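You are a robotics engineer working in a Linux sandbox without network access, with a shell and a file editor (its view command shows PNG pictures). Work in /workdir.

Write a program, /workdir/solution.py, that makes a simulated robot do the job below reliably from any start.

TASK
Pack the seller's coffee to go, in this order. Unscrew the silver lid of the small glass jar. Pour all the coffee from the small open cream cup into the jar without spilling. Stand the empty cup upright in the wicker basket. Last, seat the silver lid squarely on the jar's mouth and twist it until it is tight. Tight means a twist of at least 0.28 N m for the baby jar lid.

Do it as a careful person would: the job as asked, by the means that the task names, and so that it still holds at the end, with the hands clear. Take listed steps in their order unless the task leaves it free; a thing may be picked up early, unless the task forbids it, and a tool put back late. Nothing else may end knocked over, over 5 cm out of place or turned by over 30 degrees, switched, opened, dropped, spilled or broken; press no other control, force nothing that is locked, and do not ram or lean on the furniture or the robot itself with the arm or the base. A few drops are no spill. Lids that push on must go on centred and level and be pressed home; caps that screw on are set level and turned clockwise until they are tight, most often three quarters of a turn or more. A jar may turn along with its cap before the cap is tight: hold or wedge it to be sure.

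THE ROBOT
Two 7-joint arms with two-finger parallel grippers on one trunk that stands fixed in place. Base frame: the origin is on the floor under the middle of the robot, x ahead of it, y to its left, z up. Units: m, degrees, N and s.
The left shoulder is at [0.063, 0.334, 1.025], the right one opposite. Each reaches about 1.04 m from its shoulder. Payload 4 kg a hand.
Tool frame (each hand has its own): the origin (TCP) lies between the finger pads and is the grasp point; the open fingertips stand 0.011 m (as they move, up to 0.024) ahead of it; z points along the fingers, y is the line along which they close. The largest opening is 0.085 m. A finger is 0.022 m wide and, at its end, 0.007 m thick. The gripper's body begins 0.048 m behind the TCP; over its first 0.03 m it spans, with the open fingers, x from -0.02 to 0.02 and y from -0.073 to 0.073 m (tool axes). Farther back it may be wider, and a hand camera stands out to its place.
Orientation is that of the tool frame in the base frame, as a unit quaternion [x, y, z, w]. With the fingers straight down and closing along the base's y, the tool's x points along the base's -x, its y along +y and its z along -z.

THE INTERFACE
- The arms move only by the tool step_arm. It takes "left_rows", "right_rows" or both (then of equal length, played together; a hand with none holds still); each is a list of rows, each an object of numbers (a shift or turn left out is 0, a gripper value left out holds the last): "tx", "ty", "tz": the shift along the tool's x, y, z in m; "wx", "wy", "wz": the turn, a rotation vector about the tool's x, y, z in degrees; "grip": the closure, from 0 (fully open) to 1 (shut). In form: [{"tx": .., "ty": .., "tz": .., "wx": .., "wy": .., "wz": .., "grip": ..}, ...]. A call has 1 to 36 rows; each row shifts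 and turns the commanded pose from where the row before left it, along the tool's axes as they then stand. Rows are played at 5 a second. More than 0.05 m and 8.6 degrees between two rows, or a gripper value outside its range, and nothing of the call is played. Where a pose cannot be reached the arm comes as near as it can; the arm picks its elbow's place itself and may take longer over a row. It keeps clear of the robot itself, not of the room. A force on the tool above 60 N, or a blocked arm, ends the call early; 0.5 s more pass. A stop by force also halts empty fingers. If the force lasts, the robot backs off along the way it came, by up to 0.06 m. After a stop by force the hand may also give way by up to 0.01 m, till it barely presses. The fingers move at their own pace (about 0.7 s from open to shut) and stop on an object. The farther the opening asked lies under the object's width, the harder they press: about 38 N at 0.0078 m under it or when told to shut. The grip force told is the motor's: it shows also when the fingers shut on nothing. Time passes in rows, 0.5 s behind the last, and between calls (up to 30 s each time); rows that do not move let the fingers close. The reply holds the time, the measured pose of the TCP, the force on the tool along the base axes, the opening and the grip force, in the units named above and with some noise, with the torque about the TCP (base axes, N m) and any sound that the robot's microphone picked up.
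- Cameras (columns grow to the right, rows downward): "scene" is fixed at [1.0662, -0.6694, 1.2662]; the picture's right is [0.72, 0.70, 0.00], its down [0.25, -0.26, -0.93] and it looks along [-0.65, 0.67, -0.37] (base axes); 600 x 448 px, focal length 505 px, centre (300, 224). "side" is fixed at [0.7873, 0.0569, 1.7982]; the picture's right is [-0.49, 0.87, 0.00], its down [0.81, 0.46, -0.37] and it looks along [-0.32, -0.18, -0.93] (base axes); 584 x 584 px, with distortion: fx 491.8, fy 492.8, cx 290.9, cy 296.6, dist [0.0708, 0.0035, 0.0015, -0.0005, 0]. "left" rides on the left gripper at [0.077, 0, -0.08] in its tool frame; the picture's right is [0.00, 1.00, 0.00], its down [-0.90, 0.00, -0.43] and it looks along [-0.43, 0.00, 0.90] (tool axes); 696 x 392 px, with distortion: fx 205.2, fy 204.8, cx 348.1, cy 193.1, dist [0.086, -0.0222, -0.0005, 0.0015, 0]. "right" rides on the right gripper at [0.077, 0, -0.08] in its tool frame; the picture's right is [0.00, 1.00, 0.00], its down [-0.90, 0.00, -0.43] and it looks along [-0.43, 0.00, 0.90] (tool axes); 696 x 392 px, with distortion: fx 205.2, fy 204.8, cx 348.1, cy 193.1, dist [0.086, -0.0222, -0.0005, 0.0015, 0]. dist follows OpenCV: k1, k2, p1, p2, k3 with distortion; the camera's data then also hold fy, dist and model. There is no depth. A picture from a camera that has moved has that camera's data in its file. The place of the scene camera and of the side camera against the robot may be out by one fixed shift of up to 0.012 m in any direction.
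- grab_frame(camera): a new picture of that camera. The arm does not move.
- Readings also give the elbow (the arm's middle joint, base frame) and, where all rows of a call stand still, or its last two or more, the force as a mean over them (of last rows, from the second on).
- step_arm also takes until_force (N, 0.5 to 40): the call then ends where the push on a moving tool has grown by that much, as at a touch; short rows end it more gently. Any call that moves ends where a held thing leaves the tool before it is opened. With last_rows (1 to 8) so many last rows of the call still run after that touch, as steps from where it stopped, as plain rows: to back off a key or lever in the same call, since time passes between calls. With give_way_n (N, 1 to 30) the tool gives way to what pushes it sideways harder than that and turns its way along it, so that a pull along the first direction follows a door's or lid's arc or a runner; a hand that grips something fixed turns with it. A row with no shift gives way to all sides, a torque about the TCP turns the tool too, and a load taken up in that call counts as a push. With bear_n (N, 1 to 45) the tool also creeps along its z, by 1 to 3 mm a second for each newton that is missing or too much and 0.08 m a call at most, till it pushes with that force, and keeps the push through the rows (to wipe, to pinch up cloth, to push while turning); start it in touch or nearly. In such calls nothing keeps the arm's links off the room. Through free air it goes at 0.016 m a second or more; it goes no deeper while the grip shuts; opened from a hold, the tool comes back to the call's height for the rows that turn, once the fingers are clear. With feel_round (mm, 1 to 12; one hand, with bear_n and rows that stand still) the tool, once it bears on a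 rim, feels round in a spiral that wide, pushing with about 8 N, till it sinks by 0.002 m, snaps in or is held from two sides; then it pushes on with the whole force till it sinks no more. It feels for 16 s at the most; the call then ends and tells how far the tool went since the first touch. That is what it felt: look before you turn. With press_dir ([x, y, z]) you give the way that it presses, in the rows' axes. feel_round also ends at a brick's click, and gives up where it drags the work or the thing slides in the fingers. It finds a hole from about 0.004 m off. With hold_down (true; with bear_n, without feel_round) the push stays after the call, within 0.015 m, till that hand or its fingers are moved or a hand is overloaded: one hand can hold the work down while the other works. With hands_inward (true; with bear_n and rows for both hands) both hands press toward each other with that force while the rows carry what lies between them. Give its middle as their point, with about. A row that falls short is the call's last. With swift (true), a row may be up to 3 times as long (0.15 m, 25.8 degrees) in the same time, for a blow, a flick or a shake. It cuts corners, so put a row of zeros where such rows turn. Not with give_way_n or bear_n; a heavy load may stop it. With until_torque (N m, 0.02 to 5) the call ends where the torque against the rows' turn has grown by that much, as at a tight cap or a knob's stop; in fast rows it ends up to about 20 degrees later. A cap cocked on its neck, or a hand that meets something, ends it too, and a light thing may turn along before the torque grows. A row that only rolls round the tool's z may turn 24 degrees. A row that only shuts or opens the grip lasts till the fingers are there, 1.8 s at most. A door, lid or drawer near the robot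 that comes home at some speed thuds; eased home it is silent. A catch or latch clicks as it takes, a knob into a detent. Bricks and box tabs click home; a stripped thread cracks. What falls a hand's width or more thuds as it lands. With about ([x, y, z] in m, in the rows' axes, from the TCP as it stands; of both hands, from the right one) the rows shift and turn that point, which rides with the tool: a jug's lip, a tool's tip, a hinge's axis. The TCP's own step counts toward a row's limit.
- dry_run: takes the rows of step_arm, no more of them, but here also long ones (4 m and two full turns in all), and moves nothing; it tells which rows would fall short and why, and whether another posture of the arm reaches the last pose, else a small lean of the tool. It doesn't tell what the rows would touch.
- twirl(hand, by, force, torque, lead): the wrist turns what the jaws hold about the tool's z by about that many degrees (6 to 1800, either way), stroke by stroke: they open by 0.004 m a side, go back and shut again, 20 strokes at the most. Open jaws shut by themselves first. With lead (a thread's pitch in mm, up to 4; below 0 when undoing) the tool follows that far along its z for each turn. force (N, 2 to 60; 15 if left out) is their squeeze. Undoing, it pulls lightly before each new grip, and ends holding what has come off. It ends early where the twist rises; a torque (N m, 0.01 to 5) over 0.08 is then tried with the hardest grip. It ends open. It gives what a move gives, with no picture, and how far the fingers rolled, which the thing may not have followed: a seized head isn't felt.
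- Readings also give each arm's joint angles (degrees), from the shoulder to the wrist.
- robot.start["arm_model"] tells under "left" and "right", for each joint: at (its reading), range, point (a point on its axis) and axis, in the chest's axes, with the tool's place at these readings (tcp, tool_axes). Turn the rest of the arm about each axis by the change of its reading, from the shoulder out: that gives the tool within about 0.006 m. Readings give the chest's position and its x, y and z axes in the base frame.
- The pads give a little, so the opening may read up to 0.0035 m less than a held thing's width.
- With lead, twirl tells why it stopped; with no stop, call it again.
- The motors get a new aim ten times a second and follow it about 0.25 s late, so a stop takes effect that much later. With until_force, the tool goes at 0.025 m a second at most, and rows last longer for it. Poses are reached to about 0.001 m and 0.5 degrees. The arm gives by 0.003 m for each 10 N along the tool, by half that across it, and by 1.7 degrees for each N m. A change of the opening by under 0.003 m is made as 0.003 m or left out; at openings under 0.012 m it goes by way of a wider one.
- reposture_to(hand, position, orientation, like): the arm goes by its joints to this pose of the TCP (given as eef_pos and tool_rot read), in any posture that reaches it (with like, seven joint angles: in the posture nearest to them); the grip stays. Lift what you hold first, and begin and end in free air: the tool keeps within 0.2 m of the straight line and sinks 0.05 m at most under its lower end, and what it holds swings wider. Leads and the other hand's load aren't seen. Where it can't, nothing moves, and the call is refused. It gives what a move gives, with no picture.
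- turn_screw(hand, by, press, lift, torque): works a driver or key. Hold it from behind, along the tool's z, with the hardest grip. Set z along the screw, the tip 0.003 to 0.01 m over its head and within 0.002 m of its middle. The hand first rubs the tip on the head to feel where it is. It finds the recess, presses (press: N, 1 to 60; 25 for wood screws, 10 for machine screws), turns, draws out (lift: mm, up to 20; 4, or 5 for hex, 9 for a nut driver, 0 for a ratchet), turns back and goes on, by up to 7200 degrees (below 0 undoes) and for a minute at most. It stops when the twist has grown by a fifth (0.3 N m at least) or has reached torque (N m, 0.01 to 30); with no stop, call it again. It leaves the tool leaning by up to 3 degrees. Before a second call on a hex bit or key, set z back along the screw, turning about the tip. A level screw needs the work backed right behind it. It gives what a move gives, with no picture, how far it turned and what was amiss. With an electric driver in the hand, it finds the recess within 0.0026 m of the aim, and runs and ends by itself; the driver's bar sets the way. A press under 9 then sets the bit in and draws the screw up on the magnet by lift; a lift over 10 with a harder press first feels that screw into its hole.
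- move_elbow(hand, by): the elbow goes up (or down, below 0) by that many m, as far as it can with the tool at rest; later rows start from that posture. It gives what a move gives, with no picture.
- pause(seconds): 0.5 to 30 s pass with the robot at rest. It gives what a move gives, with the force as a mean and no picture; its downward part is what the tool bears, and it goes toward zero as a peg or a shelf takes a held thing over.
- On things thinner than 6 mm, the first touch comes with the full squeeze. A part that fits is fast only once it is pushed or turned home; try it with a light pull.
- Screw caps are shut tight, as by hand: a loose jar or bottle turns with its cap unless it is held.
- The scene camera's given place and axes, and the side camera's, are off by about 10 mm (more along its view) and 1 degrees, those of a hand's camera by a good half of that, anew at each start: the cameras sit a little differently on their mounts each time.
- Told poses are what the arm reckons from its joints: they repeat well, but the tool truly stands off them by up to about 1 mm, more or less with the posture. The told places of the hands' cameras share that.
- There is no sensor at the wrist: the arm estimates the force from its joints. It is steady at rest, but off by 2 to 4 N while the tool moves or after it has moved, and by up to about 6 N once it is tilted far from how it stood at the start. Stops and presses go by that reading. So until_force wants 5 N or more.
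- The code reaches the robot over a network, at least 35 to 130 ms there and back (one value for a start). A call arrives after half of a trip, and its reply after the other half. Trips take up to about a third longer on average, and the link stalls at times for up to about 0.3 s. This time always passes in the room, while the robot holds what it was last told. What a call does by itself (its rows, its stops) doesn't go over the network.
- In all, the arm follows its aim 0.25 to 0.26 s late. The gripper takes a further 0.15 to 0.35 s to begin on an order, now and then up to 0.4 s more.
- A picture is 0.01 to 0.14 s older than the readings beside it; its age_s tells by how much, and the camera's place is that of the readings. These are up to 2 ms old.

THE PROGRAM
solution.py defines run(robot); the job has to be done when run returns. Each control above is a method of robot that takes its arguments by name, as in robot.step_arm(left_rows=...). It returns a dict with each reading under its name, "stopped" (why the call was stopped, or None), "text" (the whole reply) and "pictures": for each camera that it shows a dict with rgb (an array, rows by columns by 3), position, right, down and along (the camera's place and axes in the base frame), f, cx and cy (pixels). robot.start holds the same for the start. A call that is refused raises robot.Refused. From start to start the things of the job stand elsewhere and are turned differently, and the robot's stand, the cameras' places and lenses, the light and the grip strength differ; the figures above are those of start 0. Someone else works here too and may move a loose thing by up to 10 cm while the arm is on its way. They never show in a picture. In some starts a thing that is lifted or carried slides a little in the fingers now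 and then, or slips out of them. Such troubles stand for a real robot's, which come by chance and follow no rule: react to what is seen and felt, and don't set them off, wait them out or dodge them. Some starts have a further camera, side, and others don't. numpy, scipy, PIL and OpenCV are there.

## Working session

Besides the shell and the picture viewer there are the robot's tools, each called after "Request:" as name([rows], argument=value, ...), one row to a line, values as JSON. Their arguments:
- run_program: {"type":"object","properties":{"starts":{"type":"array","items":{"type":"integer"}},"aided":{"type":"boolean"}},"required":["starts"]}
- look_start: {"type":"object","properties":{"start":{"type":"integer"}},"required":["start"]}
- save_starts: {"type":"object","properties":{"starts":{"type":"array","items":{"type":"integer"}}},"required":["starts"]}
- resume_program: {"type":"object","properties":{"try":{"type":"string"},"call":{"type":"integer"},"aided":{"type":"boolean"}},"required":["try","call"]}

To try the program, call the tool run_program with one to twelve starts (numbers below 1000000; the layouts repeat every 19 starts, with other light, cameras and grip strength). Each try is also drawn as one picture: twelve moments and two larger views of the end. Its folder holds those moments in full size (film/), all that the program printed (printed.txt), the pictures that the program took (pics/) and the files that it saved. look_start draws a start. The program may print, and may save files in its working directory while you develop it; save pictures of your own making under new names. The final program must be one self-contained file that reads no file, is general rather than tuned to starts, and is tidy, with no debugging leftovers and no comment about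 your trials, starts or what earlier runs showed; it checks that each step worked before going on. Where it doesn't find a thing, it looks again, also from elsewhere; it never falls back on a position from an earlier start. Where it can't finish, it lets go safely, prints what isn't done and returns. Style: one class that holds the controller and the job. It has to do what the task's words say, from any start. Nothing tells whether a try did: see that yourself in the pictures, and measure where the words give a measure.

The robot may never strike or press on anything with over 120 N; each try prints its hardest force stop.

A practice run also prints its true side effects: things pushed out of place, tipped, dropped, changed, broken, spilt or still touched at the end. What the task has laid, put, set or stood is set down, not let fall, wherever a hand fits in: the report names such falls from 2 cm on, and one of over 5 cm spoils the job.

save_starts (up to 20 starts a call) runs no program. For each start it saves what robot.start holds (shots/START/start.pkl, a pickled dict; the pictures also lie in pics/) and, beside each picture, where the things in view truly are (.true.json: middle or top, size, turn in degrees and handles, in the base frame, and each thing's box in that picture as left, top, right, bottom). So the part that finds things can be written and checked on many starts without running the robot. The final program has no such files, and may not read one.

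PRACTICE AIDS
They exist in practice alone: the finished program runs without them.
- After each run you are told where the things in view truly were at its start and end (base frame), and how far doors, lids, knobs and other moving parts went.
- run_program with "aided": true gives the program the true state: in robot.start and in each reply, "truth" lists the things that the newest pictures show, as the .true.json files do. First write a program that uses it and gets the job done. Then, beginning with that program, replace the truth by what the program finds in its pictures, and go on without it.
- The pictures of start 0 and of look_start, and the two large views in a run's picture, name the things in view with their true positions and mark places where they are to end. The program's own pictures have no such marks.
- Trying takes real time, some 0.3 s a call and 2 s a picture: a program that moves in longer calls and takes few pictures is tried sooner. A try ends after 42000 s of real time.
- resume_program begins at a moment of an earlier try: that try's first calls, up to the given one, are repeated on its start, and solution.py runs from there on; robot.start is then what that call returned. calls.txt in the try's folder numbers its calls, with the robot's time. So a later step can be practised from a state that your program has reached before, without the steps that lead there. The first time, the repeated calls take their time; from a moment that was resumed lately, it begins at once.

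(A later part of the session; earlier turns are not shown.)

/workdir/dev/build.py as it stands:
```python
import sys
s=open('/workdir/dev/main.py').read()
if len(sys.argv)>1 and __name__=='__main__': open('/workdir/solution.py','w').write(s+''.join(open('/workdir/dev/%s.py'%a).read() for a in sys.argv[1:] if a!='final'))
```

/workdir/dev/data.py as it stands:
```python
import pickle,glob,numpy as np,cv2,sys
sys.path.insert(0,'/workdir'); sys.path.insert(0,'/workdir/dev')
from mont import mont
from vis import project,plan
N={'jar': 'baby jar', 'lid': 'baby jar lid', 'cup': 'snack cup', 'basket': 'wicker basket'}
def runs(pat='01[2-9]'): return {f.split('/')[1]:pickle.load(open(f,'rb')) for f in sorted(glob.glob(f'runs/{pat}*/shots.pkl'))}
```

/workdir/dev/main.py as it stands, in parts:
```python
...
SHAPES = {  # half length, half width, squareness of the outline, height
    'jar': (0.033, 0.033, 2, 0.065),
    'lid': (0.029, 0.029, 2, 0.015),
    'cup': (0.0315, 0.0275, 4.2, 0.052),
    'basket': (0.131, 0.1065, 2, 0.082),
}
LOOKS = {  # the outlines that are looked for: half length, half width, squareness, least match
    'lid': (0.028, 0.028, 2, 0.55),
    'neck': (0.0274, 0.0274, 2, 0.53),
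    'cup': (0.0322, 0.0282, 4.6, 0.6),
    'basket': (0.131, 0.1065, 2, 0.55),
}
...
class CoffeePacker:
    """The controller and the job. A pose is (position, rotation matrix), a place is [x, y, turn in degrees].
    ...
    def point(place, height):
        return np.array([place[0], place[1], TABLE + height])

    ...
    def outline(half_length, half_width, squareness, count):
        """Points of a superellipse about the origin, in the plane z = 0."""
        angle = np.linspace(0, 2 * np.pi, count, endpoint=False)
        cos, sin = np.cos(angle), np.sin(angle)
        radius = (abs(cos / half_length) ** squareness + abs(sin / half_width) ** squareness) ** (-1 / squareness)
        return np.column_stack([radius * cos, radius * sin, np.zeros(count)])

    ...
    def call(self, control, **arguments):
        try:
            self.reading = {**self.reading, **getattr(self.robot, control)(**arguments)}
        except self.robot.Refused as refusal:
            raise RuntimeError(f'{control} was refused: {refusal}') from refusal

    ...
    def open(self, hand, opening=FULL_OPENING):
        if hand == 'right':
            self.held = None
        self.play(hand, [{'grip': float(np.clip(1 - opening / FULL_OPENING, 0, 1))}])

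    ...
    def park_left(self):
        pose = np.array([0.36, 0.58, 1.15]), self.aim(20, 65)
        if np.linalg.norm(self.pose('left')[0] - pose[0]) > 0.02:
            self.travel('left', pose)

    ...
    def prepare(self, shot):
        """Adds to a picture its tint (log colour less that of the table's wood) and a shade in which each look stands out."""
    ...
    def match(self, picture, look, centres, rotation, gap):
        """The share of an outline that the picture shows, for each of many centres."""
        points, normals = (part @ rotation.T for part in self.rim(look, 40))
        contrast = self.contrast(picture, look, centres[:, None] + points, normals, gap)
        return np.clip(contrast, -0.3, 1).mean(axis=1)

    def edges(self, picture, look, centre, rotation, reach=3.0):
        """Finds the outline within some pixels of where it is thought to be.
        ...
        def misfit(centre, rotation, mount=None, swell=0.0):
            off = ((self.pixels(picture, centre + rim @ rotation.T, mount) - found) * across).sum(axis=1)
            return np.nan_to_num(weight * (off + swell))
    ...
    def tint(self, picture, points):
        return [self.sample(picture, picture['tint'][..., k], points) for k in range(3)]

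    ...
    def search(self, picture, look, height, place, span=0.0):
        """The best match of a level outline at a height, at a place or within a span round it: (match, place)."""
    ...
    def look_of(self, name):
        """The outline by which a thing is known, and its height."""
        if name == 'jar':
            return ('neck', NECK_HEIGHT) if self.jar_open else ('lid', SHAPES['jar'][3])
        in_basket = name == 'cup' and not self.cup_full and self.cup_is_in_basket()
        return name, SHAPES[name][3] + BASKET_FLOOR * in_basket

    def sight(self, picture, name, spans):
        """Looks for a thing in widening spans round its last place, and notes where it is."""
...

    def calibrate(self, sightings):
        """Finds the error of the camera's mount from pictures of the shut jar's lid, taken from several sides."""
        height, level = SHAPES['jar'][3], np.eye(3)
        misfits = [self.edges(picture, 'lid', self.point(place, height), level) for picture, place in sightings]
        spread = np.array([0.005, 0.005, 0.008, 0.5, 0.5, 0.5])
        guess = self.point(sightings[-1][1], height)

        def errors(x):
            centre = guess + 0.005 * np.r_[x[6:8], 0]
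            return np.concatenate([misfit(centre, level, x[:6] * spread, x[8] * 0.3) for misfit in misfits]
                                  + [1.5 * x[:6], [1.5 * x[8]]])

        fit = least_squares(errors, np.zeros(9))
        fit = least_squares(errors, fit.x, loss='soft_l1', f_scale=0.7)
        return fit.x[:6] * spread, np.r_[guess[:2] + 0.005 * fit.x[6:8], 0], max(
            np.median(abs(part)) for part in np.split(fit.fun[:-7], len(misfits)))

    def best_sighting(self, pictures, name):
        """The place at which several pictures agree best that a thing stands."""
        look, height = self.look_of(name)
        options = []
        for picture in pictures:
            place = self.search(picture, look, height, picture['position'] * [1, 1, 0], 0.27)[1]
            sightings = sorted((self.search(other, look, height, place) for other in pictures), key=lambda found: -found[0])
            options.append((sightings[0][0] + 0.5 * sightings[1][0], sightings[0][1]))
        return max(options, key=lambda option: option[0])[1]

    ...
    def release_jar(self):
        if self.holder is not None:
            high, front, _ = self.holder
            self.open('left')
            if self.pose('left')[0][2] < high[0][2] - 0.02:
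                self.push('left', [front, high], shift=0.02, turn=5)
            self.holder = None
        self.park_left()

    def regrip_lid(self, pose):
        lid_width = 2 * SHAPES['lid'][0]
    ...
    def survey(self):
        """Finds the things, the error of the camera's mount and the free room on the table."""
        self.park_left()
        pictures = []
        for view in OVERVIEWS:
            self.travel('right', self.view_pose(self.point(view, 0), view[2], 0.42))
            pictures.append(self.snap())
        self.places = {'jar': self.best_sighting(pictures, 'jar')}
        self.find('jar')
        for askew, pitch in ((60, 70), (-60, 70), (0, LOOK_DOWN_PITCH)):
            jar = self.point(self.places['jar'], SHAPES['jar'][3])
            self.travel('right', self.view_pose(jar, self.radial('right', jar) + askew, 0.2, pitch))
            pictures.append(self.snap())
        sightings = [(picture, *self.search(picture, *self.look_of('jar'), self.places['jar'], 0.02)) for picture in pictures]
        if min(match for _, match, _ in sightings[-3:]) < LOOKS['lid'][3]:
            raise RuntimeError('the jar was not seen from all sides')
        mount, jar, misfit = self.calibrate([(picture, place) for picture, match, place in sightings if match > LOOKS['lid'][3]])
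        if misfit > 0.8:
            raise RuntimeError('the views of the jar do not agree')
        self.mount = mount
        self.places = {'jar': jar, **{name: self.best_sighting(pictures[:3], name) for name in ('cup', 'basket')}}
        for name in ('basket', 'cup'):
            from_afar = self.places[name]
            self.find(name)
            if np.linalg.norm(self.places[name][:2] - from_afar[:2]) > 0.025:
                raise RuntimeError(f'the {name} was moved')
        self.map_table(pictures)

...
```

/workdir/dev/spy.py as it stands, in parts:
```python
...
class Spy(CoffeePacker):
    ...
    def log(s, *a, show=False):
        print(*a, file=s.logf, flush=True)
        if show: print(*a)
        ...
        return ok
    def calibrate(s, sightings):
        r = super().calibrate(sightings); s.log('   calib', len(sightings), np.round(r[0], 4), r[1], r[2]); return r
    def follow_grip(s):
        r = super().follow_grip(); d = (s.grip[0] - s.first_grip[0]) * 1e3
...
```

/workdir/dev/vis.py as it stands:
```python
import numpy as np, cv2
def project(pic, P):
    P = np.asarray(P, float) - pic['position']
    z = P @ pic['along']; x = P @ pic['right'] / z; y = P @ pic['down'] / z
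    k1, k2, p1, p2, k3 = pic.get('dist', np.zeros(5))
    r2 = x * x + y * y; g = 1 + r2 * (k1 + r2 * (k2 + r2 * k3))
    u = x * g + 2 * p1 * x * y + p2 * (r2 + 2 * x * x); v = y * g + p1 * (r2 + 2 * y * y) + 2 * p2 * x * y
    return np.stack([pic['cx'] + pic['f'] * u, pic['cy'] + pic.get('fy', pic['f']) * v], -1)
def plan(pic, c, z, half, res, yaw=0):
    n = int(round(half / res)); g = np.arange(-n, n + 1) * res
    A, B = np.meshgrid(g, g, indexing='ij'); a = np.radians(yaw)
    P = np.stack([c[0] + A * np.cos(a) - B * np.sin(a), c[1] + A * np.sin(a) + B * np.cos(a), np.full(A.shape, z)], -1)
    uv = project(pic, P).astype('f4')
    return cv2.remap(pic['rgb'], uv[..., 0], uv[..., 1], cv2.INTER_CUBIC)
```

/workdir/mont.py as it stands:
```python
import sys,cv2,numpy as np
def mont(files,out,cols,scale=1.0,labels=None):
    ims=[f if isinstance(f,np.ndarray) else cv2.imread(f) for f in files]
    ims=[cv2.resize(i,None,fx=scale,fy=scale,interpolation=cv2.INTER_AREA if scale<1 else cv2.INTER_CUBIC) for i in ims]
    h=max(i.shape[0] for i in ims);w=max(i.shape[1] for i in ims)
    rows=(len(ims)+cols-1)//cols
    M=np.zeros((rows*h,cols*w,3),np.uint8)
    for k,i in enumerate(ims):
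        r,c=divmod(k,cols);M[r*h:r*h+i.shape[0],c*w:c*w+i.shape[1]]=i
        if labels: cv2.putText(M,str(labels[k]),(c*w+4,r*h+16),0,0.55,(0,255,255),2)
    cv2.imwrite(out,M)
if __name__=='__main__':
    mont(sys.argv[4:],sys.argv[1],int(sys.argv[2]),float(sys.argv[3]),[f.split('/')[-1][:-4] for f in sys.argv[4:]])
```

Request:
run_program(starts=[119,115], aided=true)

```text
start 119: the program ran to its end; ended at 356 s after 194 calls; force stops 0; side effects: none; picture: runs/028_start119/film.png
truly, at the start (base frame, m): baby jar middle [0.63, -0.1, 0.831], turned 180.0 degrees; snack cup middle [0.644, -0.328, 0.826], turned 124.0 degrees; wicker basket top [0.565, 0.219, 0.807], turned 68.0 degrees; wicker basket middle [0.565, 0.219, 0.841], turned 68.0 degrees; baby jar lid middle [0.63, -0.1, 0.858], turned 180.0 degrees; scale power switch middle [0.764, 0.102, 0.822], slid to 0.0 (shut 0.0, open 0.008)
truly, at the end (base frame, m): baby jar middle [0.629, -0.099, 0.831], turned -175.0 degrees; snack cup middle [0.562, 0.218, 0.833], turned 154.0 degrees; wicker basket top [0.565, 0.219, 0.807], turned 68.0 degrees; baby jar lid middle [0.629, -0.099, 0.858], turned -132.0 degrees; pepper-labeled shaker flap middle [0.766, -0.128, 0.865], turned to -0.0 degrees (shut 0.0, open 120.0); salt-labeled shaker flap middle [0.77, -0.217, 0.865], turned to -0.0 degrees (shut 0.0, open 120.0); pepper-labeled shaker top middle [0.79, -0.13, 0.858], turned 175.0 degrees; pepper-labeled shaker middle [0.79, -0.13, 0.83], turned 175.0 degrees; kitchen scale tare button middle [0.764, -0.02, 0.819], slid to -0.0 (shut 0.0, open 0.002); salt-labeled shaker top middle [0.79, -0.215, 0.858], turned -176.0 degrees; salt-labeled shaker middle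 [0.79, -0.215, 0.83], turned -176.0 degrees; scale power switch middle [0.764, 0.102, 0.822], slid to 0.0 (shut 0.0, open 0.008); kitchen scale middle [0.85, 0.035, 0.809], turned -90.0 degrees; wicker basket middle [0.565, 0.219, 0.841], turned 68.0 degrees; serving bowl middle [0.81, -0.365, 0.83], turned 180.0 degrees; coin middle [0.76, 0.2, 0.801], turned 180.0 degrees
truly, parts that move: scale power switch slides from 0 (shut) to 8 (open) mm: 0 at the start, 0 to 0 on the way, 0 at the end; salt-labeled shaker flap turns from 0 (shut) to 120 (open) degrees: -0 at the start, -0 to -0 on the way, -0 at the end; pepper-labeled shaker flap turns from 0 (shut) to 120 (open) degrees: -0 at the start, -0 to -0 on the way, -0 at the end; kitchen scale tare button slides from 0 (shut) to 2 (open) mm: -0 at the start, -0 to -0 on the way, -0 at the end; dial turns from 0 (shut) to 355 (open) degrees: 0 at the start, 0 to 0 on the way, 0 at the end
77 pour>bring_cup_to_jar>in_reach every row is in reach
138 shut_jar>seat_lid the right tool went since the first touch: [-0.0018, -0.0008, -0.0084] / stopped in row 4 (right hand): it san
turn 276
The coffee is packed.
t=356 194 l1/0 l2/1 c1/1 c0/1 c1/1 c1/4 l1/0 l2/0 l2/0

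start 115: the program ran to its end; ended at 379 s after 211 calls; force stops 0; side effects: none; picture: runs/028_start115/film.png
truly, at the start (base frame, m): baby jar middle [0.63, -0.1, 0.831], turned 180.0 degrees; snack cup middle [0.533, -0.411, 0.826], turned 49.0 degrees; wicker basket top [0.547, 0.383, 0.807], turned -178.0 degrees
truly, at the end (base frame, m): baby jar middle [0.611, -0.131, 0.831], turned 175.0 degrees; snack cup middle [0.561, 0.398, 0.833], turned 131.0 degrees; wicker basket top [0.547, 0.383, 0.807], turned -178.0 degrees; baby jar lid middle [0.611, -0.131, 0.858], turned -135.0 degrees; pepper-labeled shaker flap middle [0.766, -0.128, 0.865], turned to -0.0 degrees (shut 0.0, open 120.0); salt-labeled shaker flap middle [0.77, -0.217, 0.865], turned to -0.0 degrees (shut 0.0, open 120.0); pepper-labeled shaker top middle [0.79, -0.13, 0.858], turned 175.0 degrees; pepper-labeled shaker middle [0.79, -0.13, 0.83], turned 175.0 degrees; salt-labeled shaker top middle [0.79, -0.215, 0.858], turned -176.0 degrees; salt-labeled shaker middle [0.79, -0.215, 0.83], turned -176.0 degrees; kitchen scale tare button middle [0.764, -0.02, 0.819], slid to -0.0 (shut 0.0, open 0.002); scale power switch middle [0.764, 0.102, 0.822], slid to 0.0 (shut 0.0, open 0.008); serving bowl middle [0.81, -0.365, 0.83], turned 180.0 degrees; kitchen scale middle [0.85, 0.035, 0.809], turned -90.0 degrees; wicker basket middle [0.547, 0.383, 0.841], turned -178.0 degrees; coin middle [0.76, 0.2, 0.801], turned 180.0 degrees
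truly, parts that move: salt-labeled shaker flap turns from 0 (shut) to 120 (open) degrees: -0 at the start, -0 to -0 on the way, -0 at the end; pepper-labeled shaker flap turns from 0 (shut) to 120 (open) degrees: -0 at the start, -0 to -0 on the way, -0 at the end; kitchen scale tare button slides from 0 (shut) to 2 (open) mm: -0 at the start, -0 to -0 on the way, -0 at the end; scale power switch slides from 0 (shut) to 8 (open) mm: 0 at the start, 0 to 0 on the way, 0 at the end; dial turns from 0 (shut) to 355 (open) degrees: 0 at the start, 0 to 0 on the way, 0 at the end; spray bottle trigger turns from 0 (shut) to 20 (open) degrees: -0 at the start, -0 to -0 on the way, -0 at the end
94 pour>bring_cup_to_jar>in_reach every row is in reach
turn 280
The coffee is packed.
t=379 211 l1/3 l1/3 c1/1 c1/1 c1/6 c2/6 l1/0 l2/0 l1/0
```

```bash
cd /workdir && awk 'NR>=120 && NR<=137' runs/027_start119/calls.txt | tr '\n' ';'; echo; ls runs/027_start119/pics/*.png | tr '\n' ' ' | sed 's/runs.027_start119.pics.//g'; echo; awk 'NR>=55 && NR<=200' runs/027_start115/calls.txt | sed 's/ s step_arm//; s/ s grab_frame/G/; s/ s reposture_to/R/' | tr '\n' ';'; cat > dev/e_peek.py <<'E'

def run(robot):
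    r = robot.start
    print(r['text'])
    a = CoffeePacker(robot); a.call('grab_frame', camera='right'); a.call('grab_frame', camera='left')
    for t in a.reading.get('truth') or []:
        if 'jar' in t['name']: print({k: v for k, v in t.items() if k != 'box'})
E
python3 dev/build.py e_peek
```

```text
120 244.8 s step_arm;121 245.6 s step_arm;122 245.7 s grab_frame;123 248.9 s step_arm;124 249.0 s grab_frame;125 250.8 s step_arm;126 250.9 s grab_frame;127 252.8 s step_arm;128 254.7 s step_arm;129 254.8 s grab_frame;130 258.1 s step_arm;131 258.2 s grab_frame;132 262.6 s step_arm;133 262.7 s grab_frame;134 264.0 s step_arm;135 264.1 s grab_frame;136 265.3 s step_arm;137 268.2 s step_arm;
000_left.png 000_right.png 000_scene.png 000_side.png 005_right.png 007_right.png 009_right.png 012_right.png 015_right.png 018_right.png 020_right.png 023_right.png 025_right.png 028_right.png 032_right.png 034_right.png 037_right.png 039_right.png 063_right.png 066_right.png 070_right.png 083_right.png 086_right.png 089_right.png 091_right.png 094_right.png 097_right.png 100_right.png 102_right.png 103_right.png 111_right.png 112_right.png 115_right.png 118_right.png 127_right.png 129_right.png 132_right.png 134_right.png 135_right.png 137_right.png 141_right.png 143_right.png 145_right.png 147_right.png 150_right.png 153_right.png 155_right.png 158_right.png 160_right.png 163_right.png 165_right.png 198_right.png 199_right.png 201_right.png 203_right.png 205_right.png 207_right.png 210_right.png 212_right.png 214_right.png 216_right.png 220_right.png 221_right.png 224_right.png 226_right.png 228_right.png 230_right.png 232_right.png 234_right.png 236_right.png 239_right.png 241_right.png 243_right.png 247_right.png 248_right.png 250_right.png 252_right.png 255_right.png 257_right.png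 259_right.png 261_right.png 263_right.png 265_right.png 270_right.png 271_right.png 273_right.png 275_right.png 277_right.png 279_right.png 281_right.png 283_right.png 286_right.png 288_right.png 
55 111.8;56 113.1;57 115.7;58 117.3;59 120.7;60 121.9;61 124.6;62 126.3;63 129.7;64 131.8;65 131.9G;66 135.5;67 135.6G;68 138.4;69 140.4;70 140.5G;71 141.7;72 145.1;73 146.3;74 147.8;75 149.2;76 150.3;77 153.3;78 160.3R;79 161.6;80 161.7G;81 168.0R;82 169.1;83 169.2G;84 172.1;85 172.1G;86 173.6;87 173.6G;88 176.1;89 177.9;90 178.0G;91 181.2;92 181.3G;93 186.8;94 186.9 s dry_run;95 186.9G;96 188.5;97 188.6G;98 188.7G;99 190.5;100 198.3;101 201.3 s pause;102 208.3;103 210.9;104 210.9G;105 211.1G;106 212.0;107 216.6;108 216.7G;109 220.4;110 220.4G;111 222.5;112 226.5;113 229.8;114 231.0;115 232.5;116 233.7;117 235.0;118 235.1G;119 237.1;120 237.2G;121 241.7;122 241.8G;123 243.9;124 244.0G;125 244.2G;126 246.4;127 246.5G;128 255.7;129 257.2;130 257.2G;131 259.0;132 259.1G;133 262.8;134 262.9G;135 264.8;136 264.8G;137 267.3;138 268.8;139 268.9G;140 272.0;141 272.0G;142 273.8;143 273.9G;144 275.9;145 277.6;146 277.6G;147 280.9;148 280.9G;149 282.8;150 284.0;151 285.1;152 286.9;153 288.2;154 291.2;155 300.9R;156 302.3;157 302.3G;158 302.6G;159 305.8;160 305.9G;161 308.4;162 308.5G;163 313.1;164 313.2G;165 314.4;166 314.4G;167 316.4;168 316.4G;169 316.6G;170 318.3;171 318.3G;172 325.4R;173 326.2;174 326.3G;175 328.2;176 328.3G;177 331.8;178 331.9G;179 333.8;180 333.8G;181 337.0;182 338.1;183 338.2G;184 341.3;185 341.4G;186 343.2;187 343.2G;188 345.4;189 347.0;190 347.1G;191 350.4;192 350.4G;193 356.2;194 356.3G;195 357.6;196 357.6G;197 358.9;198 361.5;199 366.4;200 367.6;
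```

Request:
resume_program(try="027_start119", call=138, aided=true)

```text
start 119: the program ran to its end; ended at 275 s after 2 calls; force stops 0; side effects: jar is still touched; jar/cap is still touched; picture: runs/029_start119/film.png
truly, at the start (base frame, m): baby jar middle [0.63, -0.1, 0.831], turned 180.0 degrees; snack cup middle [0.644, -0.328, 0.826], turned 124.0 degrees; wicker basket top [0.565, 0.219, 0.807], turned 68.0 degrees; wicker basket middle [0.565, 0.219, 0.841], turned 68.0 degrees; baby jar lid middle [0.63, -0.1, 0.858], turned 180.0 degrees; scale power switch middle [0.764, 0.102, 0.822], slid to 0.0 (shut 0.0, open 0.008)
truly, at the end (base frame, m): baby jar middle [0.628, -0.099, 0.831], turned -175.0 degrees; snack cup middle [0.561, 0.217, 0.833], turned 153.0 degrees; wicker basket top [0.565, 0.219, 0.807], turned 68.0 degrees; baby jar lid middle [0.63, -0.097, 0.865], turned 141.0 degrees; pepper-labeled shaker flap middle [0.766, -0.128, 0.865], turned to -0.0 degrees (shut 0.0, open 120.0); kitchen scale tare button middle [0.764, -0.02, 0.819], slid to -0.0 (shut 0.0, open 0.002); pepper-labeled shaker middle [0.79, -0.13, 0.83], turned 175.0 degrees; pepper-labeled shaker top middle [0.79, -0.13, 0.858], turned 175.0 degrees; salt-labeled shaker flap middle [0.77, -0.217, 0.865], turned to -0.0 degrees (shut 0.0, open 120.0); salt-labeled shaker middle [0.79, -0.215, 0.83], turned -176.0 degrees; salt-labeled shaker top middle [0.79, -0.215, 0.858], turned -176.0 degrees; scale power switch middle [0.764, 0.102, 0.822], slid to 0.0 (shut 0.0, open 0.008); kitchen scale middle [0.85, 0.035, 0.809], turned -90.0 degrees; wicker basket middle [0.565, 0.219, 0.841], turned 68.0 degrees; serving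 bowl middle [0.81, -0.365, 0.83], turned 180.0 degrees; coin middle [0.76, 0.2, 0.801], turned 180.0 degrees
truly, parts that move: scale power switch slides from 0 (shut) to 8 (open) mm: 0 at the start, 0 to 0 on the way, 0 at the end; salt-labeled shaker flap turns from 0 (shut) to 120 (open) degrees: -0 at the start, -0 to -0 on the way, -0 at the end; pepper-labeled shaker flap turns from 0 (shut) to 120 (open) degrees: -0 at the start, -0 to -0 on the way, -0 at the end; kitchen scale tare button slides from 0 (shut) to 2 (open) mm: -0 at the start, -0 to -0 on the way, -0 at the end; dial turns from 0 (shut) to 355 (open) degrees: 0 at the start, 0 to 0 on the way, 0 at the end
t: 274.4
left_eef_pos: [0.624, -0.0978, 0.8261]
left_tool_rot: [0.814, -0.07, 0.574, 0.05]
left_contact_force: [-1.1, -0.9, -2.0]
left_mean force: [-0.53, -1.69, -1.84]
left_ft_torque: [0.27, -0.38, 0.27]
left_grip_width: 0.0637
left_finger_force: 33.0
left_joint angles: [56.9, 61.1, 5.0, 100.5, -50.9, -54.7, 12.1]
left_elbow: [0.2659, 0.0239, 1.228]
right_eef_pos: [0.6304, -0.0972, 0.878]
right_tool_rot: [0.965, 0.261, -0.01, -0.004]
right_contact_force: [0.7, 1.5, 1.2]
right_mean force: [0.54, 0.39, 8.46]
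right_ft_torque: [-0.19, 0.28, 0.16]
right_grip_width: 0.0581
right_finger_force: 32.9
right_joint angles: [24.5, 50.6, 6.3, 58.9, -5.6, 71.9, 11.6]
right_elbow: [0.3578, -0.1999, 1.2909]
right joints allow a turn about the tool's z of: [200.0, -190.0]
the right tool went since the first touch: [0.0001, 0.0006, -0.0063]
chest position: [-0.0001, 0.0001, 1.025]
chest axes: [[1.0, 0.0, 0.0], [0.0, 1.0, 0.0], [0.0, 0.0, 1.0]]
stopped in row 4 (right hand): it sank and bears again, or is held from two sides; the commanded pose is now the measured one
{'name': 'baby jar', 'centre': [0.628, -0.099, 0.831], 'size': [0.066, 0.066, 0.062], 'yaw': -175.0, 'tilt': 0, 'foot_top_z': [0.8, 0.862]}
{'name': 'baby jar lid', 'centre': [0.63, -0.097, 0.865], 'size': [0.058, 0.058, 0.015], 'yaw': 141.0, 'tilt': 11, 'foot_top_z': [0.85, 0.88]}
```

```bash
cd /workdir; python3 - <<'E'
import sys,re,glob; sys.path.insert(0,'dev')
from data import *
from scipy.spatial.transform import Rotation as R
for k,sh in runs('02[0-8]').items():
    L=[l for l in open(f'runs/{k}/log.txt') if re.match(r'\d+ [\d.]+ \S*seat_lid',l)]
    ss=[s for s in sh if 'seat_lid' in s['tag']]
    if not ss or not L: continue
    s=ss[-1]; st=s['state']; Rm=R.from_quat(st['right_tool_rot']).as_matrix()
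    P=[np.array(eval(re.search(r'r (\[[^]]*\])',l).group(1))) for l in L]
    feel='since the first touch' in L[-1]
    touch=P[-2] if feel else P[-1]
    jar=np.r_[s['places']['jar'][:2],0]
    out=f"{k:14s} touch-jar(tool xy) {np.round((Rm.T@(touch-jar))[:2]*1e3,1)} z {touch[2]:.4f}"
    if feel: out+=f" feel-> {np.round((Rm.T@(P[-1]-jar))[:2]*1e3,1)} z {P[-1][2]:.4f}"
    out+=f" grip {np.round(s['grip'][0]*1e3,1)}"
    t=s['truth']
    if 'baby jar' in t:
        out+=f" | jar err {np.round((Rm.T@(jar-np.r_[t['baby jar']['centre'][:2],0]))[:2]*1e3,1)} true grip {np.round(Rm.T@(np.array(t['baby jar lid']['centre'])+[0,0,.0075]-st['right_eef_pos'])*1e3,1)} tilt {t['baby jar lid']['tilt']}"
    print(out)
E
python3 - <<'E'
import cv2,glob,numpy as np
fs=sorted(glob.glob('/workdir/runs/027_start115/pics/*_right.png'))
print([f[-13:-10] for f in fs])
E
```

```text
020_start78    touch-jar(tool xy) [-49.8   5.2] z 0.8841 feel-> [-51.7   3.5] z 0.8751 grip [-0.6  0.9  5.8]
020_start79    touch-jar(tool xy) [11.3 -5.8] z 0.8735 grip [-0.8 -0.5  5. ]
020_start80    touch-jar(tool xy) [-13.7   0.7] z 0.8803 feel-> [-13.7   1. ] z 0.8716 grip [0.8 1.6 1.3]
020_start81    touch-jar(tool xy) [-19.4   1.3] z 0.8749 grip [-0.1  0.5  5.6]
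020_start82    touch-jar(tool xy) [15.7 -2.1] z 0.8841 feel-> [14.5 -1. ] z 0.8754 grip [-0.4  0.4  7.1]
020_start83    touch-jar(tool xy) [ 2.1 -2. ] z 0.8673 grip [-0.   0.   6.5]
020_start84    touch-jar(tool xy) [-17.8  -0.3] z 0.8843 feel-> [-17.   -1.4] z 0.8748 grip [-0.4  0.2  5. ]
020_start85    touch-jar(tool xy) [-5.9  2.6] z 0.8780 feel-> [-6.1  2.5] z 0.8762 grip [0.1 1.  4.5]
020_start86    touch-jar(tool xy) [-13.4  -2. ] z 0.8836 feel-> [-12.6  -1.2] z 0.8749 grip [2.1 1.3 4. ]
020_start87    touch-jar(tool xy) [29.4  4.2] z 0.8839 feel-> [28.1  3.8] z 0.8749 grip [-1.8  0.2  8.1]
020_start88    touch-jar(tool xy) [50.8  1.9] z 0.8753 grip [-1.5  0.7  7.6]
020_start91    touch-jar(tool xy) [-4.7  0.6] z 0.8755 grip [1.4 1.  4. ]
021_start92    touch-jar(tool xy) [12.1 -0.8] z 0.8751 grip [0.9 1.2 4.9] | jar err [0.1 1.3] true grip [-0.3 -0.5  6. ] tilt 1
021_start93    touch-jar(tool xy) [-26.5   3.8] z 0.8834 feel-> [-28.4   5.9] z 0.8749 grip [1.6 1.3 4.6] | jar err [1.3 0.1] true grip [-0.1  0.   7.1] tilt 2
021_start94    touch-jar(tool xy) [37.4 -1.1] z 0.8839 feel-> [34.6  0.7] z 0.8744 grip [-1.1  0.7  8.6] | jar err [0.6 0.6] true grip [ 1.  -0.5  5.6] tilt 2
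021_start95    touch-jar(tool xy) [13.4  1.7] z 0.8753 grip [-0.4  0.7  5.6] | jar err [0.3 1. ] true grip [-0.4 -0.7  7.2] tilt 1
021_start96    touch-jar(tool xy) [-38.7   9. ] z 0.8748 grip [0.1 1.2 3.4] | jar err [0.1 0.6] true grip [-0.2  0.5  6.3] tilt 2
025_start105   touch-jar(tool xy) [ 4.8 -6.6] z 0.8760 grip [0.4 0.6 4.3]
025_start76    touch-jar(tool xy) [-5.3 -1.5] z 0.8751 grip [-0.   0.7  6.9]
025_start84    touch-jar(tool xy) [-28.5  -1. ] z 0.8699 grip [ 1.1  0.5 -2.2]
025_start85    touch-jar(tool xy) [-0.8  2.4] z 0.8756 grip [0.3 0.6 4.6]
025_start86    touch-jar(tool xy) [14.3 -1.3] z 0.8758 grip [0.4 0.2 5. ]
025_start97    touch-jar(tool xy) [-7.9  1. ] z 0.8832 feel-> [-10.9  -0.4] z 0.8750 grip [-1.7 -0.5  7.3]
026_start105   touch-jar(tool xy) [-4.2 -0.3] z 0.8760 grip [0.4 0.9 4.6] | jar err [-0.   0.6] true grip [-0.3  0.6  7.4] tilt 0
026_start86    touch-jar(tool xy) [14.5 -1.3] z 0.8745 grip [0.2 0.6 5.3] | jar err [-0.2 -0.8] true grip [ 0.8 -0.2  6.1] tilt 1
026_start91    touch-jar(tool xy) [-21.8  -0.7] z 0.8837 feel-> [-22.2   1.4] z 0.8752 grip [1.  0.3 4.4] | jar err [0.6 0.5] true grip [-1.1 -1.3  6.6] tilt 2
026_start95    touch-jar(tool xy) [-33.   -0.4] z 0.8751 grip [0.4 0.9 5.1] | jar err [0.4 0.7] true grip [-1.1 -0.3  7. ] tilt 2
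028_start115   touch-jar(tool xy) [-7.6 -7.5] z 0.8745 grip [0.6 0.2 4.5] | jar err [ 1.2 -0.5] true grip [-1.  -0.1  5.8] tilt 1
028_start119   touch-jar(tool xy) [2.9 4.2] z 0.8848 feel-> [1.1 3.9] z 0.8761 grip [-1.3 -0.1  7.8] | jar err [ 0.1 -0.9] true grip [-0.2  0.2  6.8] tilt 0
['000', '005', '007', '009', '012', '015', '018', '020', '023', '025', '029', '031', '034', '046', '049', '053', '055', '058', '060', '083', '085', '089', '101', '105', '107', '109', '112', '115', '118', '120', '121', '129', '130', '133', '135', '145', '147', '149', '151', '152', '154', '159', '161', '163', '165', '168', '171', '173', '176', '178', '189', '190', '192', '194', '196', '198', '200', '201', '204', '207', '209', '211', '213', '217', '219', '221', '224', '226', '229', '231', '290', '295']
```

```bash
cd /workdir && python3 - <<'E'
import cv2,glob,numpy as np
fs=[f'runs/027_start115/pics/{n}_right.png' for n in ('171','173','176','178','189','190')]+[f'runs/027_start119/pics/{n}_right.png' for n in ('158','165')]+sorted(glob.glob('runs/029_start119/pics/*right.png'))[-1:]
ims=[cv2.putText(cv2.resize(cv2.imread(f)[60:380,148:548],None,fx=1.15,fy=1.15),f[5:17]+' '+f[-13:-10],(5,18),0,.6,(0,255,255),1) for f in fs]
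cv2.imwrite('/tmp/a.png',np.vstack([np.hstack(ims[i:i+3]) for i in range(0,9,3)]))
E
```

```text
(no output)
```

View /tmp/a.png

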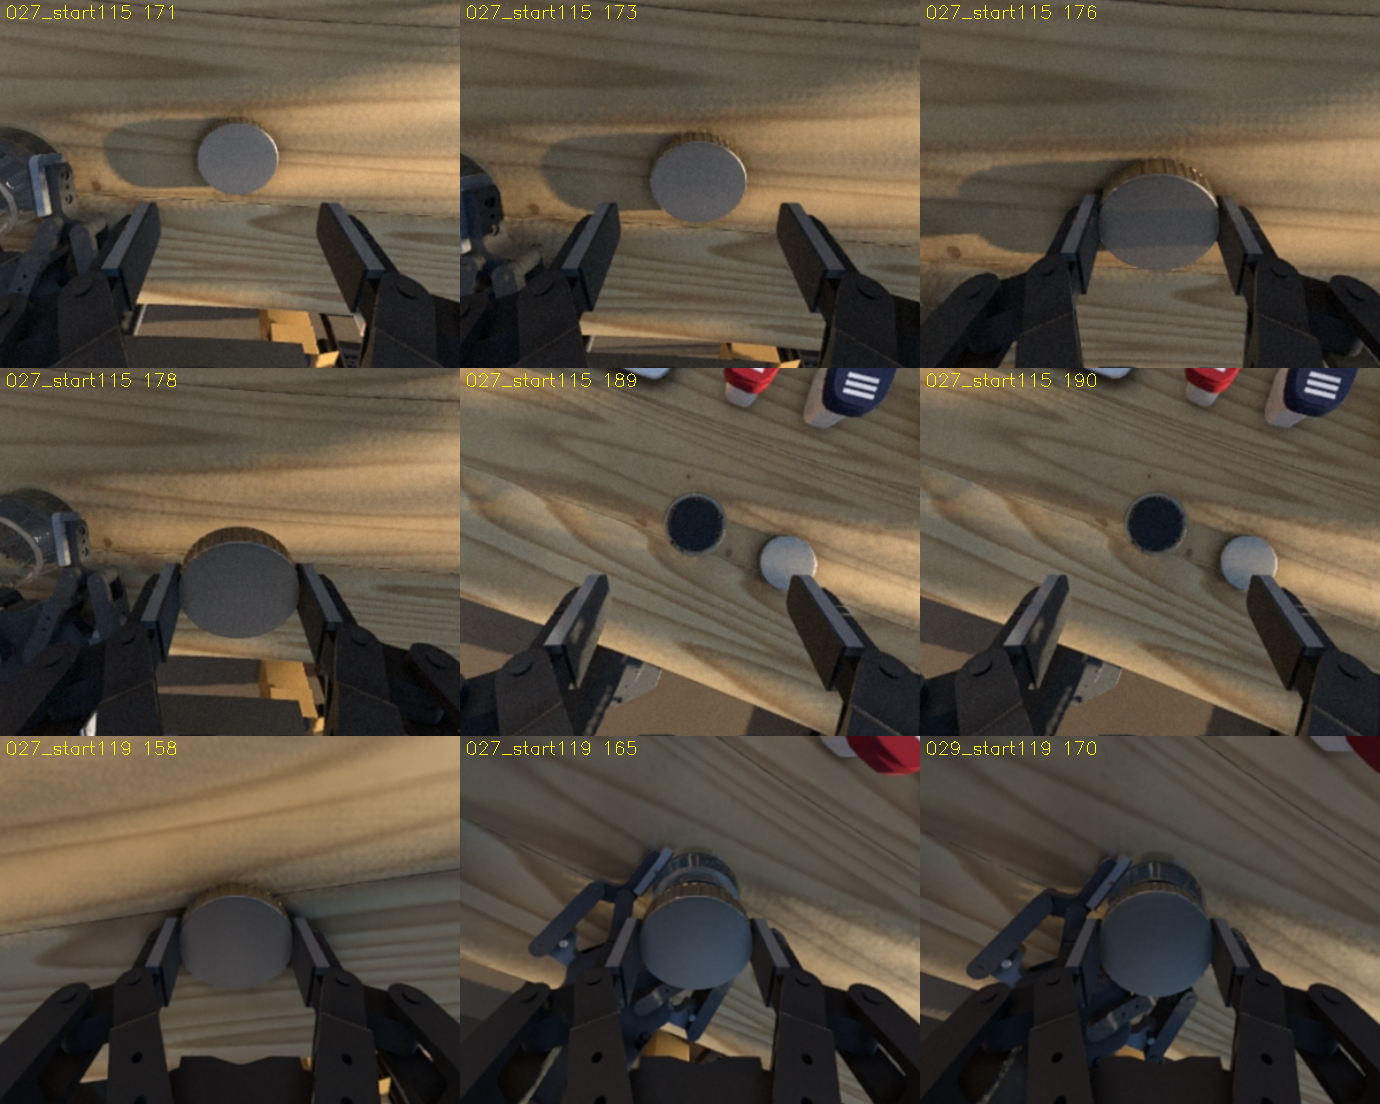

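```bash
cd /workdir && cat > dev/pics.py <<'E'
import json,glob,cv2,numpy as np,sys,os
sys.path.insert(0,'/workdir/dev')
import main
class Rb: start={}
def load(f):
    d=json.load(open(f[:-3]+'json')); d={k:(np.array(v) if isinstance(v,list) else v) for k,v in d.items()}
    d['rgb']=cv2.imread(f)[...,::-1].copy(); return d
def shots(run): return [load(f) for f in sorted(glob.glob(f'runs/{run}/pics/*_right.png'))[1:]]
E
python3 - <<'E'
import sys; sys.path.insert(0,'dev')
from pics import *
a=main.CoffeePacker(Rb)
for s in shots('027_start114')[:8]:
    P=a.prepare(s); m,p=a.search(P,'lid',.065,np.array([.63,-.15,0]),.02)
    c=a.point([.63,-.15],.065)
    print('%.2f'%m,np.round(p,3),'in',np.round(np.nanmedian(a.tint(P,c+a.outline(.01,.01,2,12)),axis=1),2),'out',np.round(np.nanmedian(a.tint(P,c+a.outline(.04,.04,2,12)),axis=1),2))
print(np.exp(a.wood)-12)
E
ls -d runs/0[12]*_start* | wc -l
```

```text
0.70 [ 0.64  -0.127  0.   ] in [-0.03 -0.03  0.13] out [-0.05 -0.05 -0.04]
0.99 [ 0.634 -0.14   0.   ] in [-0.2  -0.06  0.2 ] out [-0.13 -0.11 -0.09]
1.00 [ 0.635 -0.153  0.   ] in [-0.32 -0.03  0.3 ] out [-0.15 -0.16 -0.14]
0.53 [ 0.632 -0.144  0.   ] in [-0.17 -0.06  0.19] out [-0.04 -0.04 -0.02]
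0.99 [ 0.634 -0.14   0.   ] in [-0.16 -0.04  0.21] out [-0.07 -0.04 -0.  ]
0.51 [ 0.623 -0.151  0.   ] in [-0.25 -0.1   0.16] out [-0.02  0.    0.02]
0.52 [ 0.635 -0.149  0.   ] in [-0.26 -0.13  0.12] out [-0.12 -0.12 -0.07]
0.51 [ 0.632 -0.145  0.   ] in [-0.21 -0.08  0.18] out [-0.06 -0.07 -0.06]
[100.278625  90.93346   77.51914 ]
99
```

```bash
cd /workdir && python3 - <<'E'
import sys,re; sys.path.insert(0,'dev')
from pics import *
a=main.CoffeePacker(Rb)
S=[a.prepare(s) for s in shots('027_start114')[:8]]
for P in S[3:]:
    print([ '%d:%.2f'%(dz,a.search(P,'lid',.065+dz/1e3,np.array([.63,-.15,0]),.02)[0]) for dz in range(-20,31,5)])
import subprocess
print(subprocess.run("grep -h calib runs/0[12]*/log.txt | tr -d '[]' | awk '{printf \"%.0f %.0f %.0f | %.1f %.1f %.1f | %.2f;  \", $3*1000,$4*1000,$5*1000,$6,$7,$8,$12}'",shell=True,capture_output=True,text=True).stdout)
E
```

```text
['-20:0.43', '-15:0.44', '-10:0.46', '-5:0.49', '0:0.53', '5:0.57', '10:0.78', '15:0.98', '20:1.00', '25:1.00', '30:0.94']
['-20:0.85', '-15:0.93', '-10:0.97', '-5:0.98', '0:0.99', '5:1.00', '10:1.00', '15:1.00', '20:1.00', '25:1.00', '30:1.00']
['-20:0.43', '-15:0.44', '-10:0.47', '-5:0.50', '0:0.51', '5:0.58', '10:0.92', '15:1.00', '20:1.00', '25:1.00', '30:0.91']
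['-20:0.43', '-15:0.43', '-10:0.44', '-5:0.48', '0:0.52', '5:0.62', '10:0.87', '15:1.00', '20:1.00', '25:0.99', '30:0.76']
['-20:0.43', '-15:0.46', '-10:0.46', '-5:0.49', '0:0.51', '5:0.58', '10:0.82', '15:0.98', '20:1.00', '25:1.00', '30:0.86']
-6 -1 -1 | -0.4 -0.2 -0.2 | 0.27;  1 -4 -2 | 0.1 -0.2 0.5 | 0.32;  -2 6 8 | 0.2 -0.1 -0.3 | 0.25;  -0 8 -8 | 0.2 0.3 -0.4 | 0.26;  2 -1 2 | 0.1 0.5 0.7 | 0.27;  2 -2 -14 | 0.0 0.0 0.1 | 0.32;  -9 -4 -10 | -0.1 -0.2 0.4 | 0.25;  1 -0 -9 | 0.3 0.1 0.4 | 0.31;  3 -0 -12 | 0.3 0.2 -0.0 | 0.29;  1 1 2 | 0.7 1.0 0.2 | 0.39;  -1 -0 4 | 0.4 0.0 0.3 | 0.23;  -1 0 1 | -0.4 0.6 0.7 | 0.40;  -3 -2 -1 | -0.1 0.1 0.2 | 0.36;  -1 -0 3 | 0.3 0.0 0.2 | 0.32;  -14 0 -6 | 0.2 0.1 -0.3 | 0.25;  1 2 -0 | -0.2 0.2 -0.2 | 0.32;  1 6 2 | 0.2 -0.2 0.5 | 0.29;  5 4 -2 | -0.7 -0.4 -0.7 | 0.28;  -1 2 -6 | 0.0 0.4 -0.6 | 0.35;  2 3 1 | -0.5 0.5 0.0 | 0.27;  -1 -6 -3 | 0.1 0.4 -0.4 | 0.29;  2 -0 3 | 0.3 0.1 -0.0 | 0.27;  -0 -1 -4 | 0.1 -0.3 0.4 | 0.32;  2 -2 0 | -0.3 0.1 -0.0 | 0.27;  -3 0 -5 | -0.1 0.4 0.5 | 0.28;  -0 -0 8 | 0.6 0.4 0.5 | 0.28;  4 -2 -3 | 0.0 -0.2 -0.2 | 0.32;  0 -2 -1 | 0.4 0.1 0.2 | 0.25;  1 4 -5 | 0.0 0.4 0.2 | 0.45;  2 6 -10 | 0.1 0.0 -0.2 | 0.30;  2 6 -6 | -0.0 -0.0 -0.3 | 0.29;  1 0 -3 | 0.3 0.2 0.5 | 0.28;  2 4 -7 | 0.3 0.8 -0.1 | 0.29;  3 4 -7 | 0.4 0.8 -0.1 | 0.32;  -3 -1 -1 | 0.0 0.1 0.2 | 0.26;  -0 -6 -3 | 0.1 0.3 -0.4 | 0.30;  2 -0 3 | 0.3 0.1 -0.1 | 0.31;  -0 -2 -4 | 0.1 -0.3 0.3 | 0.28;  1 -0 -3 | 0.2 0.2 0.4 | 0.24;  3 4 -6 | 0.4 0.7 -0.1 | 0.23;  -0 -2 -4 | 0.1 -0.3 0.4 | 0.23;  -1 -0 7 | 0.6 0.4 0.4 | 0.28;  2 5 -10 | -0.0 0.0 -0.2 | 0.26;  -4 -2 1 | 0.0 -0.2 0.0 | 0.23;  -2 3 -6 | -0.2 -0.1 0.3 | 0.37;  
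```

```bash
cd /workdir && python3 - <<'E'
p='dev/main.py'; s=open(p).read()
def rep(a,b):
    global s
    assert s.count(a)==1,(s.count(a),a); s=s.replace(a,b)
a=s.index("    def calibrate(self, sightings):"); b=s.index("    def best_sighting(")
s=s[:a]+'''    def calibrate(self, pictures):
        """Finds the error of the camera's mount, and the jar, from pictures of its lid; the last three are close ones."""
        height, level, least_match = SHAPES['jar'][3], np.eye(3), LOOKS['lid'][3]

        def sightings(pictures, depth):
            self.mount = np.array([0, 0, depth, 0, 0, 0])
            return [(*self.search(picture, 'lid', height, self.places['jar'], 0.04), picture) for picture in pictures]

        def worst_match(depth):
            return min(match for match, _, _ in sightings(pictures[-3:], depth))

        match, depth = max((worst_match(depth) - 2 * abs(depth), depth) for depth in np.arange(-4, 5) * 0.007)
        if match < least_match:
            raise RuntimeError('the jar was not seen from all sides')
        misfits = [self.edges(picture, 'lid', self.point(place, height), level)
                   for match, place, picture in sightings(pictures, depth) if match > least_match]
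        spread = np.array([0.005, 0.005, 0.008, 0.5, 0.5, 0.5])
        guess = self.point(self.places['jar'], height)

        def errors(x):
            centre = guess + 0.005 * np.r_[x[6:8], 0]
            return np.concatenate([misfit(centre, level, x[:6] * spread, x[8] * 0.3) for misfit in misfits]
                                  + [1.5 * x[:6], [1.5 * x[8]]])

        fit = least_squares(errors, np.zeros(9))
        fit = least_squares(errors, fit.x, loss='soft_l1', f_scale=0.7)
        if max(np.median(abs(part)) for part in np.split(fit.fun[:-7], len(misfits))) > 0.8:
            raise RuntimeError('the views of the jar do not agree')
        self.mount = fit.x[:6] * spread
        self.places['jar'] = np.r_[guess[:2] + 0.005 * fit.x[6:8], 0]

'''+s[b:]
a=s.index("        sightings = [(picture, *self.search(picture, *self.look_of('jar')"); b=s.index("        for name in ('basket', 'cup'):\n            from_afar")
s=s[:a]+'''        self.calibrate(pictures)
        self.places.update({name: self.best_sighting(pictures[:3], name) for name in ('cup', 'basket')})
'''+s[b:]
rep("""        self.park_left()
        pictures = []
""","""        self.park_left()
        self.mount, pictures = np.zeros(6), []
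""")
open(p,'w').write(s)
p='dev/spy.py'; s=open(p).read()
rep("""    def calibrate(s, sightings):
        r = super().calibrate(sightings); s.log('   calib', len(sightings), np.round(r[0], 4), r[1], r[2]); return r
""","""    def calibrate(s, pictures):
        super().calibrate(pictures); s.log('   calib', np.round(s.mount, 4), s.places['jar'])
""")
open(p,'w').write(s)
E
cat > dev/t_cal.py <<'E'
from pics import *
import re,time
from multiprocessing import Pool
JAR={}
def one(run):
    calls=[l.split()[-1] for l in open(f'runs/{run}/calls.txt')]
    S=shots(run); a=main.CoffeePacker(Rb)
    S=[a.prepare(s) for s in S[:8]]
    close=[i for i,P in enumerate(S) if i>=4 and P['position'][2]<1.09][:3]
    pics=S[:3]+[S[i] for i in close]
    a.places={'jar':a.best_sighting(pics[:3],'jar')}
    for P in S[3:close[0]]:
        if a.sight(P,'jar',(0.13,)): break
    t=time.process_time()
    try: a.calibrate(pics)
    except RuntimeError as e: return run,str(e)
    j=a.places['jar'][:2]; err=(j-[.63,-.1]+.025)%.05-.025
    return run,'mount',np.round(a.mount[:3]*1e3).astype(int).tolist(),'jar err',np.round(err*1e3,1).tolist(),'%.1fs'%(time.process_time()-t)
if __name__=='__main__':
    R=[d[5:] for p in sys.argv[1:] for d in sorted(glob.glob(f'runs/{p}_start*'))]
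    for r in Pool(4).map(one,R): print(*r)
E
nproc; python3 dev/t_cal.py 018 020 022 027
```

```text
2
018_start70 mount [-9, -4, -10] jar err [1.0, 0.0] 1.4s
018_start71 mount [1, 0, -9] jar err [1.0, -1.0] 1.6s
018_start72 mount [3, -1, -12] jar err [-0.5, -0.3] 1.5s
018_start73 mount [1, 1, 2] jar err [-0.2, 0.1] 1.5s
018_start74 mount [-1, 0, 4] jar err [0.5, 0.0] 1.7s
018_start75 mount [-1, 0, 1] jar err [0.5, -0.7] 1.7s
018_start76 mount [-3, -2, -1] jar err [1.2, 0.2] 1.5s
018_start77 mount [-1, 0, 3] jar err [-0.1, -0.3] 1.6s
020_start78 mount [-14, 0, -6] jar err [1.3, -0.1] 1.7s
020_start79 mount [1, 2, 0] jar err [-1.1, -0.1] 1.6s
020_start80 mount [1, 6, 2] jar err [-0.5, -2.1] 1.7s
020_start81 mount [5, 4, -2] jar err [0.6, -0.7] 1.7s
020_start82 mount [-1, 2, -6] jar err [0.9, -0.3] 1.4s
020_start83 mount [2, 3, 1] jar err [0.4, 0.7] 1.4s
020_start84 mount [-1, -6, -3] jar err [0.7, 1.1] 1.6s
020_start85 mount [2, 0, 3] jar err [0.9, -0.9] 1.3s
020_start86 mount [0, -1, -4] jar err [-0.2, -0.1] 1.4s
020_start87 mount [2, -2, 0] jar err [0.3, -0.0] 1.5s
020_start88 mount [-3, 0, -5] jar err [-0.9, -0.7] 1.5s
020_start91 mount [0, -1, 8] jar err [1.3, -0.4] 1.5s
022_start100 mount [-1, 0, -1] jar err [0.4, -1.3] 1.9s
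022_start101 mount [-6, 8, 11] jar err [-0.1, -0.6] 1.4s
022_start102 mount [7, -3, 3] jar err [0.5, -0.2] 1.2s
022_start103 mount [-6, -3, 5] jar err [-0.2, -0.4] 1.7s
022_start104 mount [1, -8, 9] jar err [0.2, -0.4] 1.5s
022_start105 mount [3, 4, -6] jar err [0.4, -0.5] 1.8s
022_start106 mount [-4, -2, -17] jar err [0.3, -0.1] 1.8s
022_start107 mount [-3, 2, 0] jar err [0.5, -0.5] 1.9s
022_start108 mount [6, 2, 6] jar err [-0.4, 0.2] 1.8s
022_start109 mount [-1, -4, 3] jar err [0.1, -0.7] 1.6s
022_start110 mount [4, -1, -1] jar err [0.3, 1.3] 1.7s
022_start111 mount [5, 1, -5] jar err [-0.3, -0.9] 1.8s
027_start112 mount [2, 0, -4] jar err [0.8, -0.5] 1.8s
027_start113 mount [-2, -1, -3] jar err [1.1, 0.1] 1.5s
027_start114 mount [6, 2, 19] jar err [0.2, -0.2] 1.6s
027_start115 mount [-3, -2, 1] jar err [0.7, -0.1] 1.6s
027_start116 mount [6, -1, -16] jar err [1.0, 0.2] 1.6s
027_start117 mount [-3, 1, 0] jar err [0.8, 0.5] 1.7s
027_start118 mount [-6, -5, 5] jar err [0.5, -0.0] 1.6s
027_start119 mount [-3, 4, -7] jar err [-0.6, 0.2] 1.5s
027_start120 mount [-7, -1, -3] jar err [1.0, 0.1] 1.3s
027_start121 mount [-2, 0, 3] jar err [-0.1, -0.6] 1.5s
027_start122 mount [1, 5, 0] jar err [0.9, -0.5] 1.6s
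027_start123 mount [-3, 2, 1] jar err [0.4, -0.9] 1.4s
```

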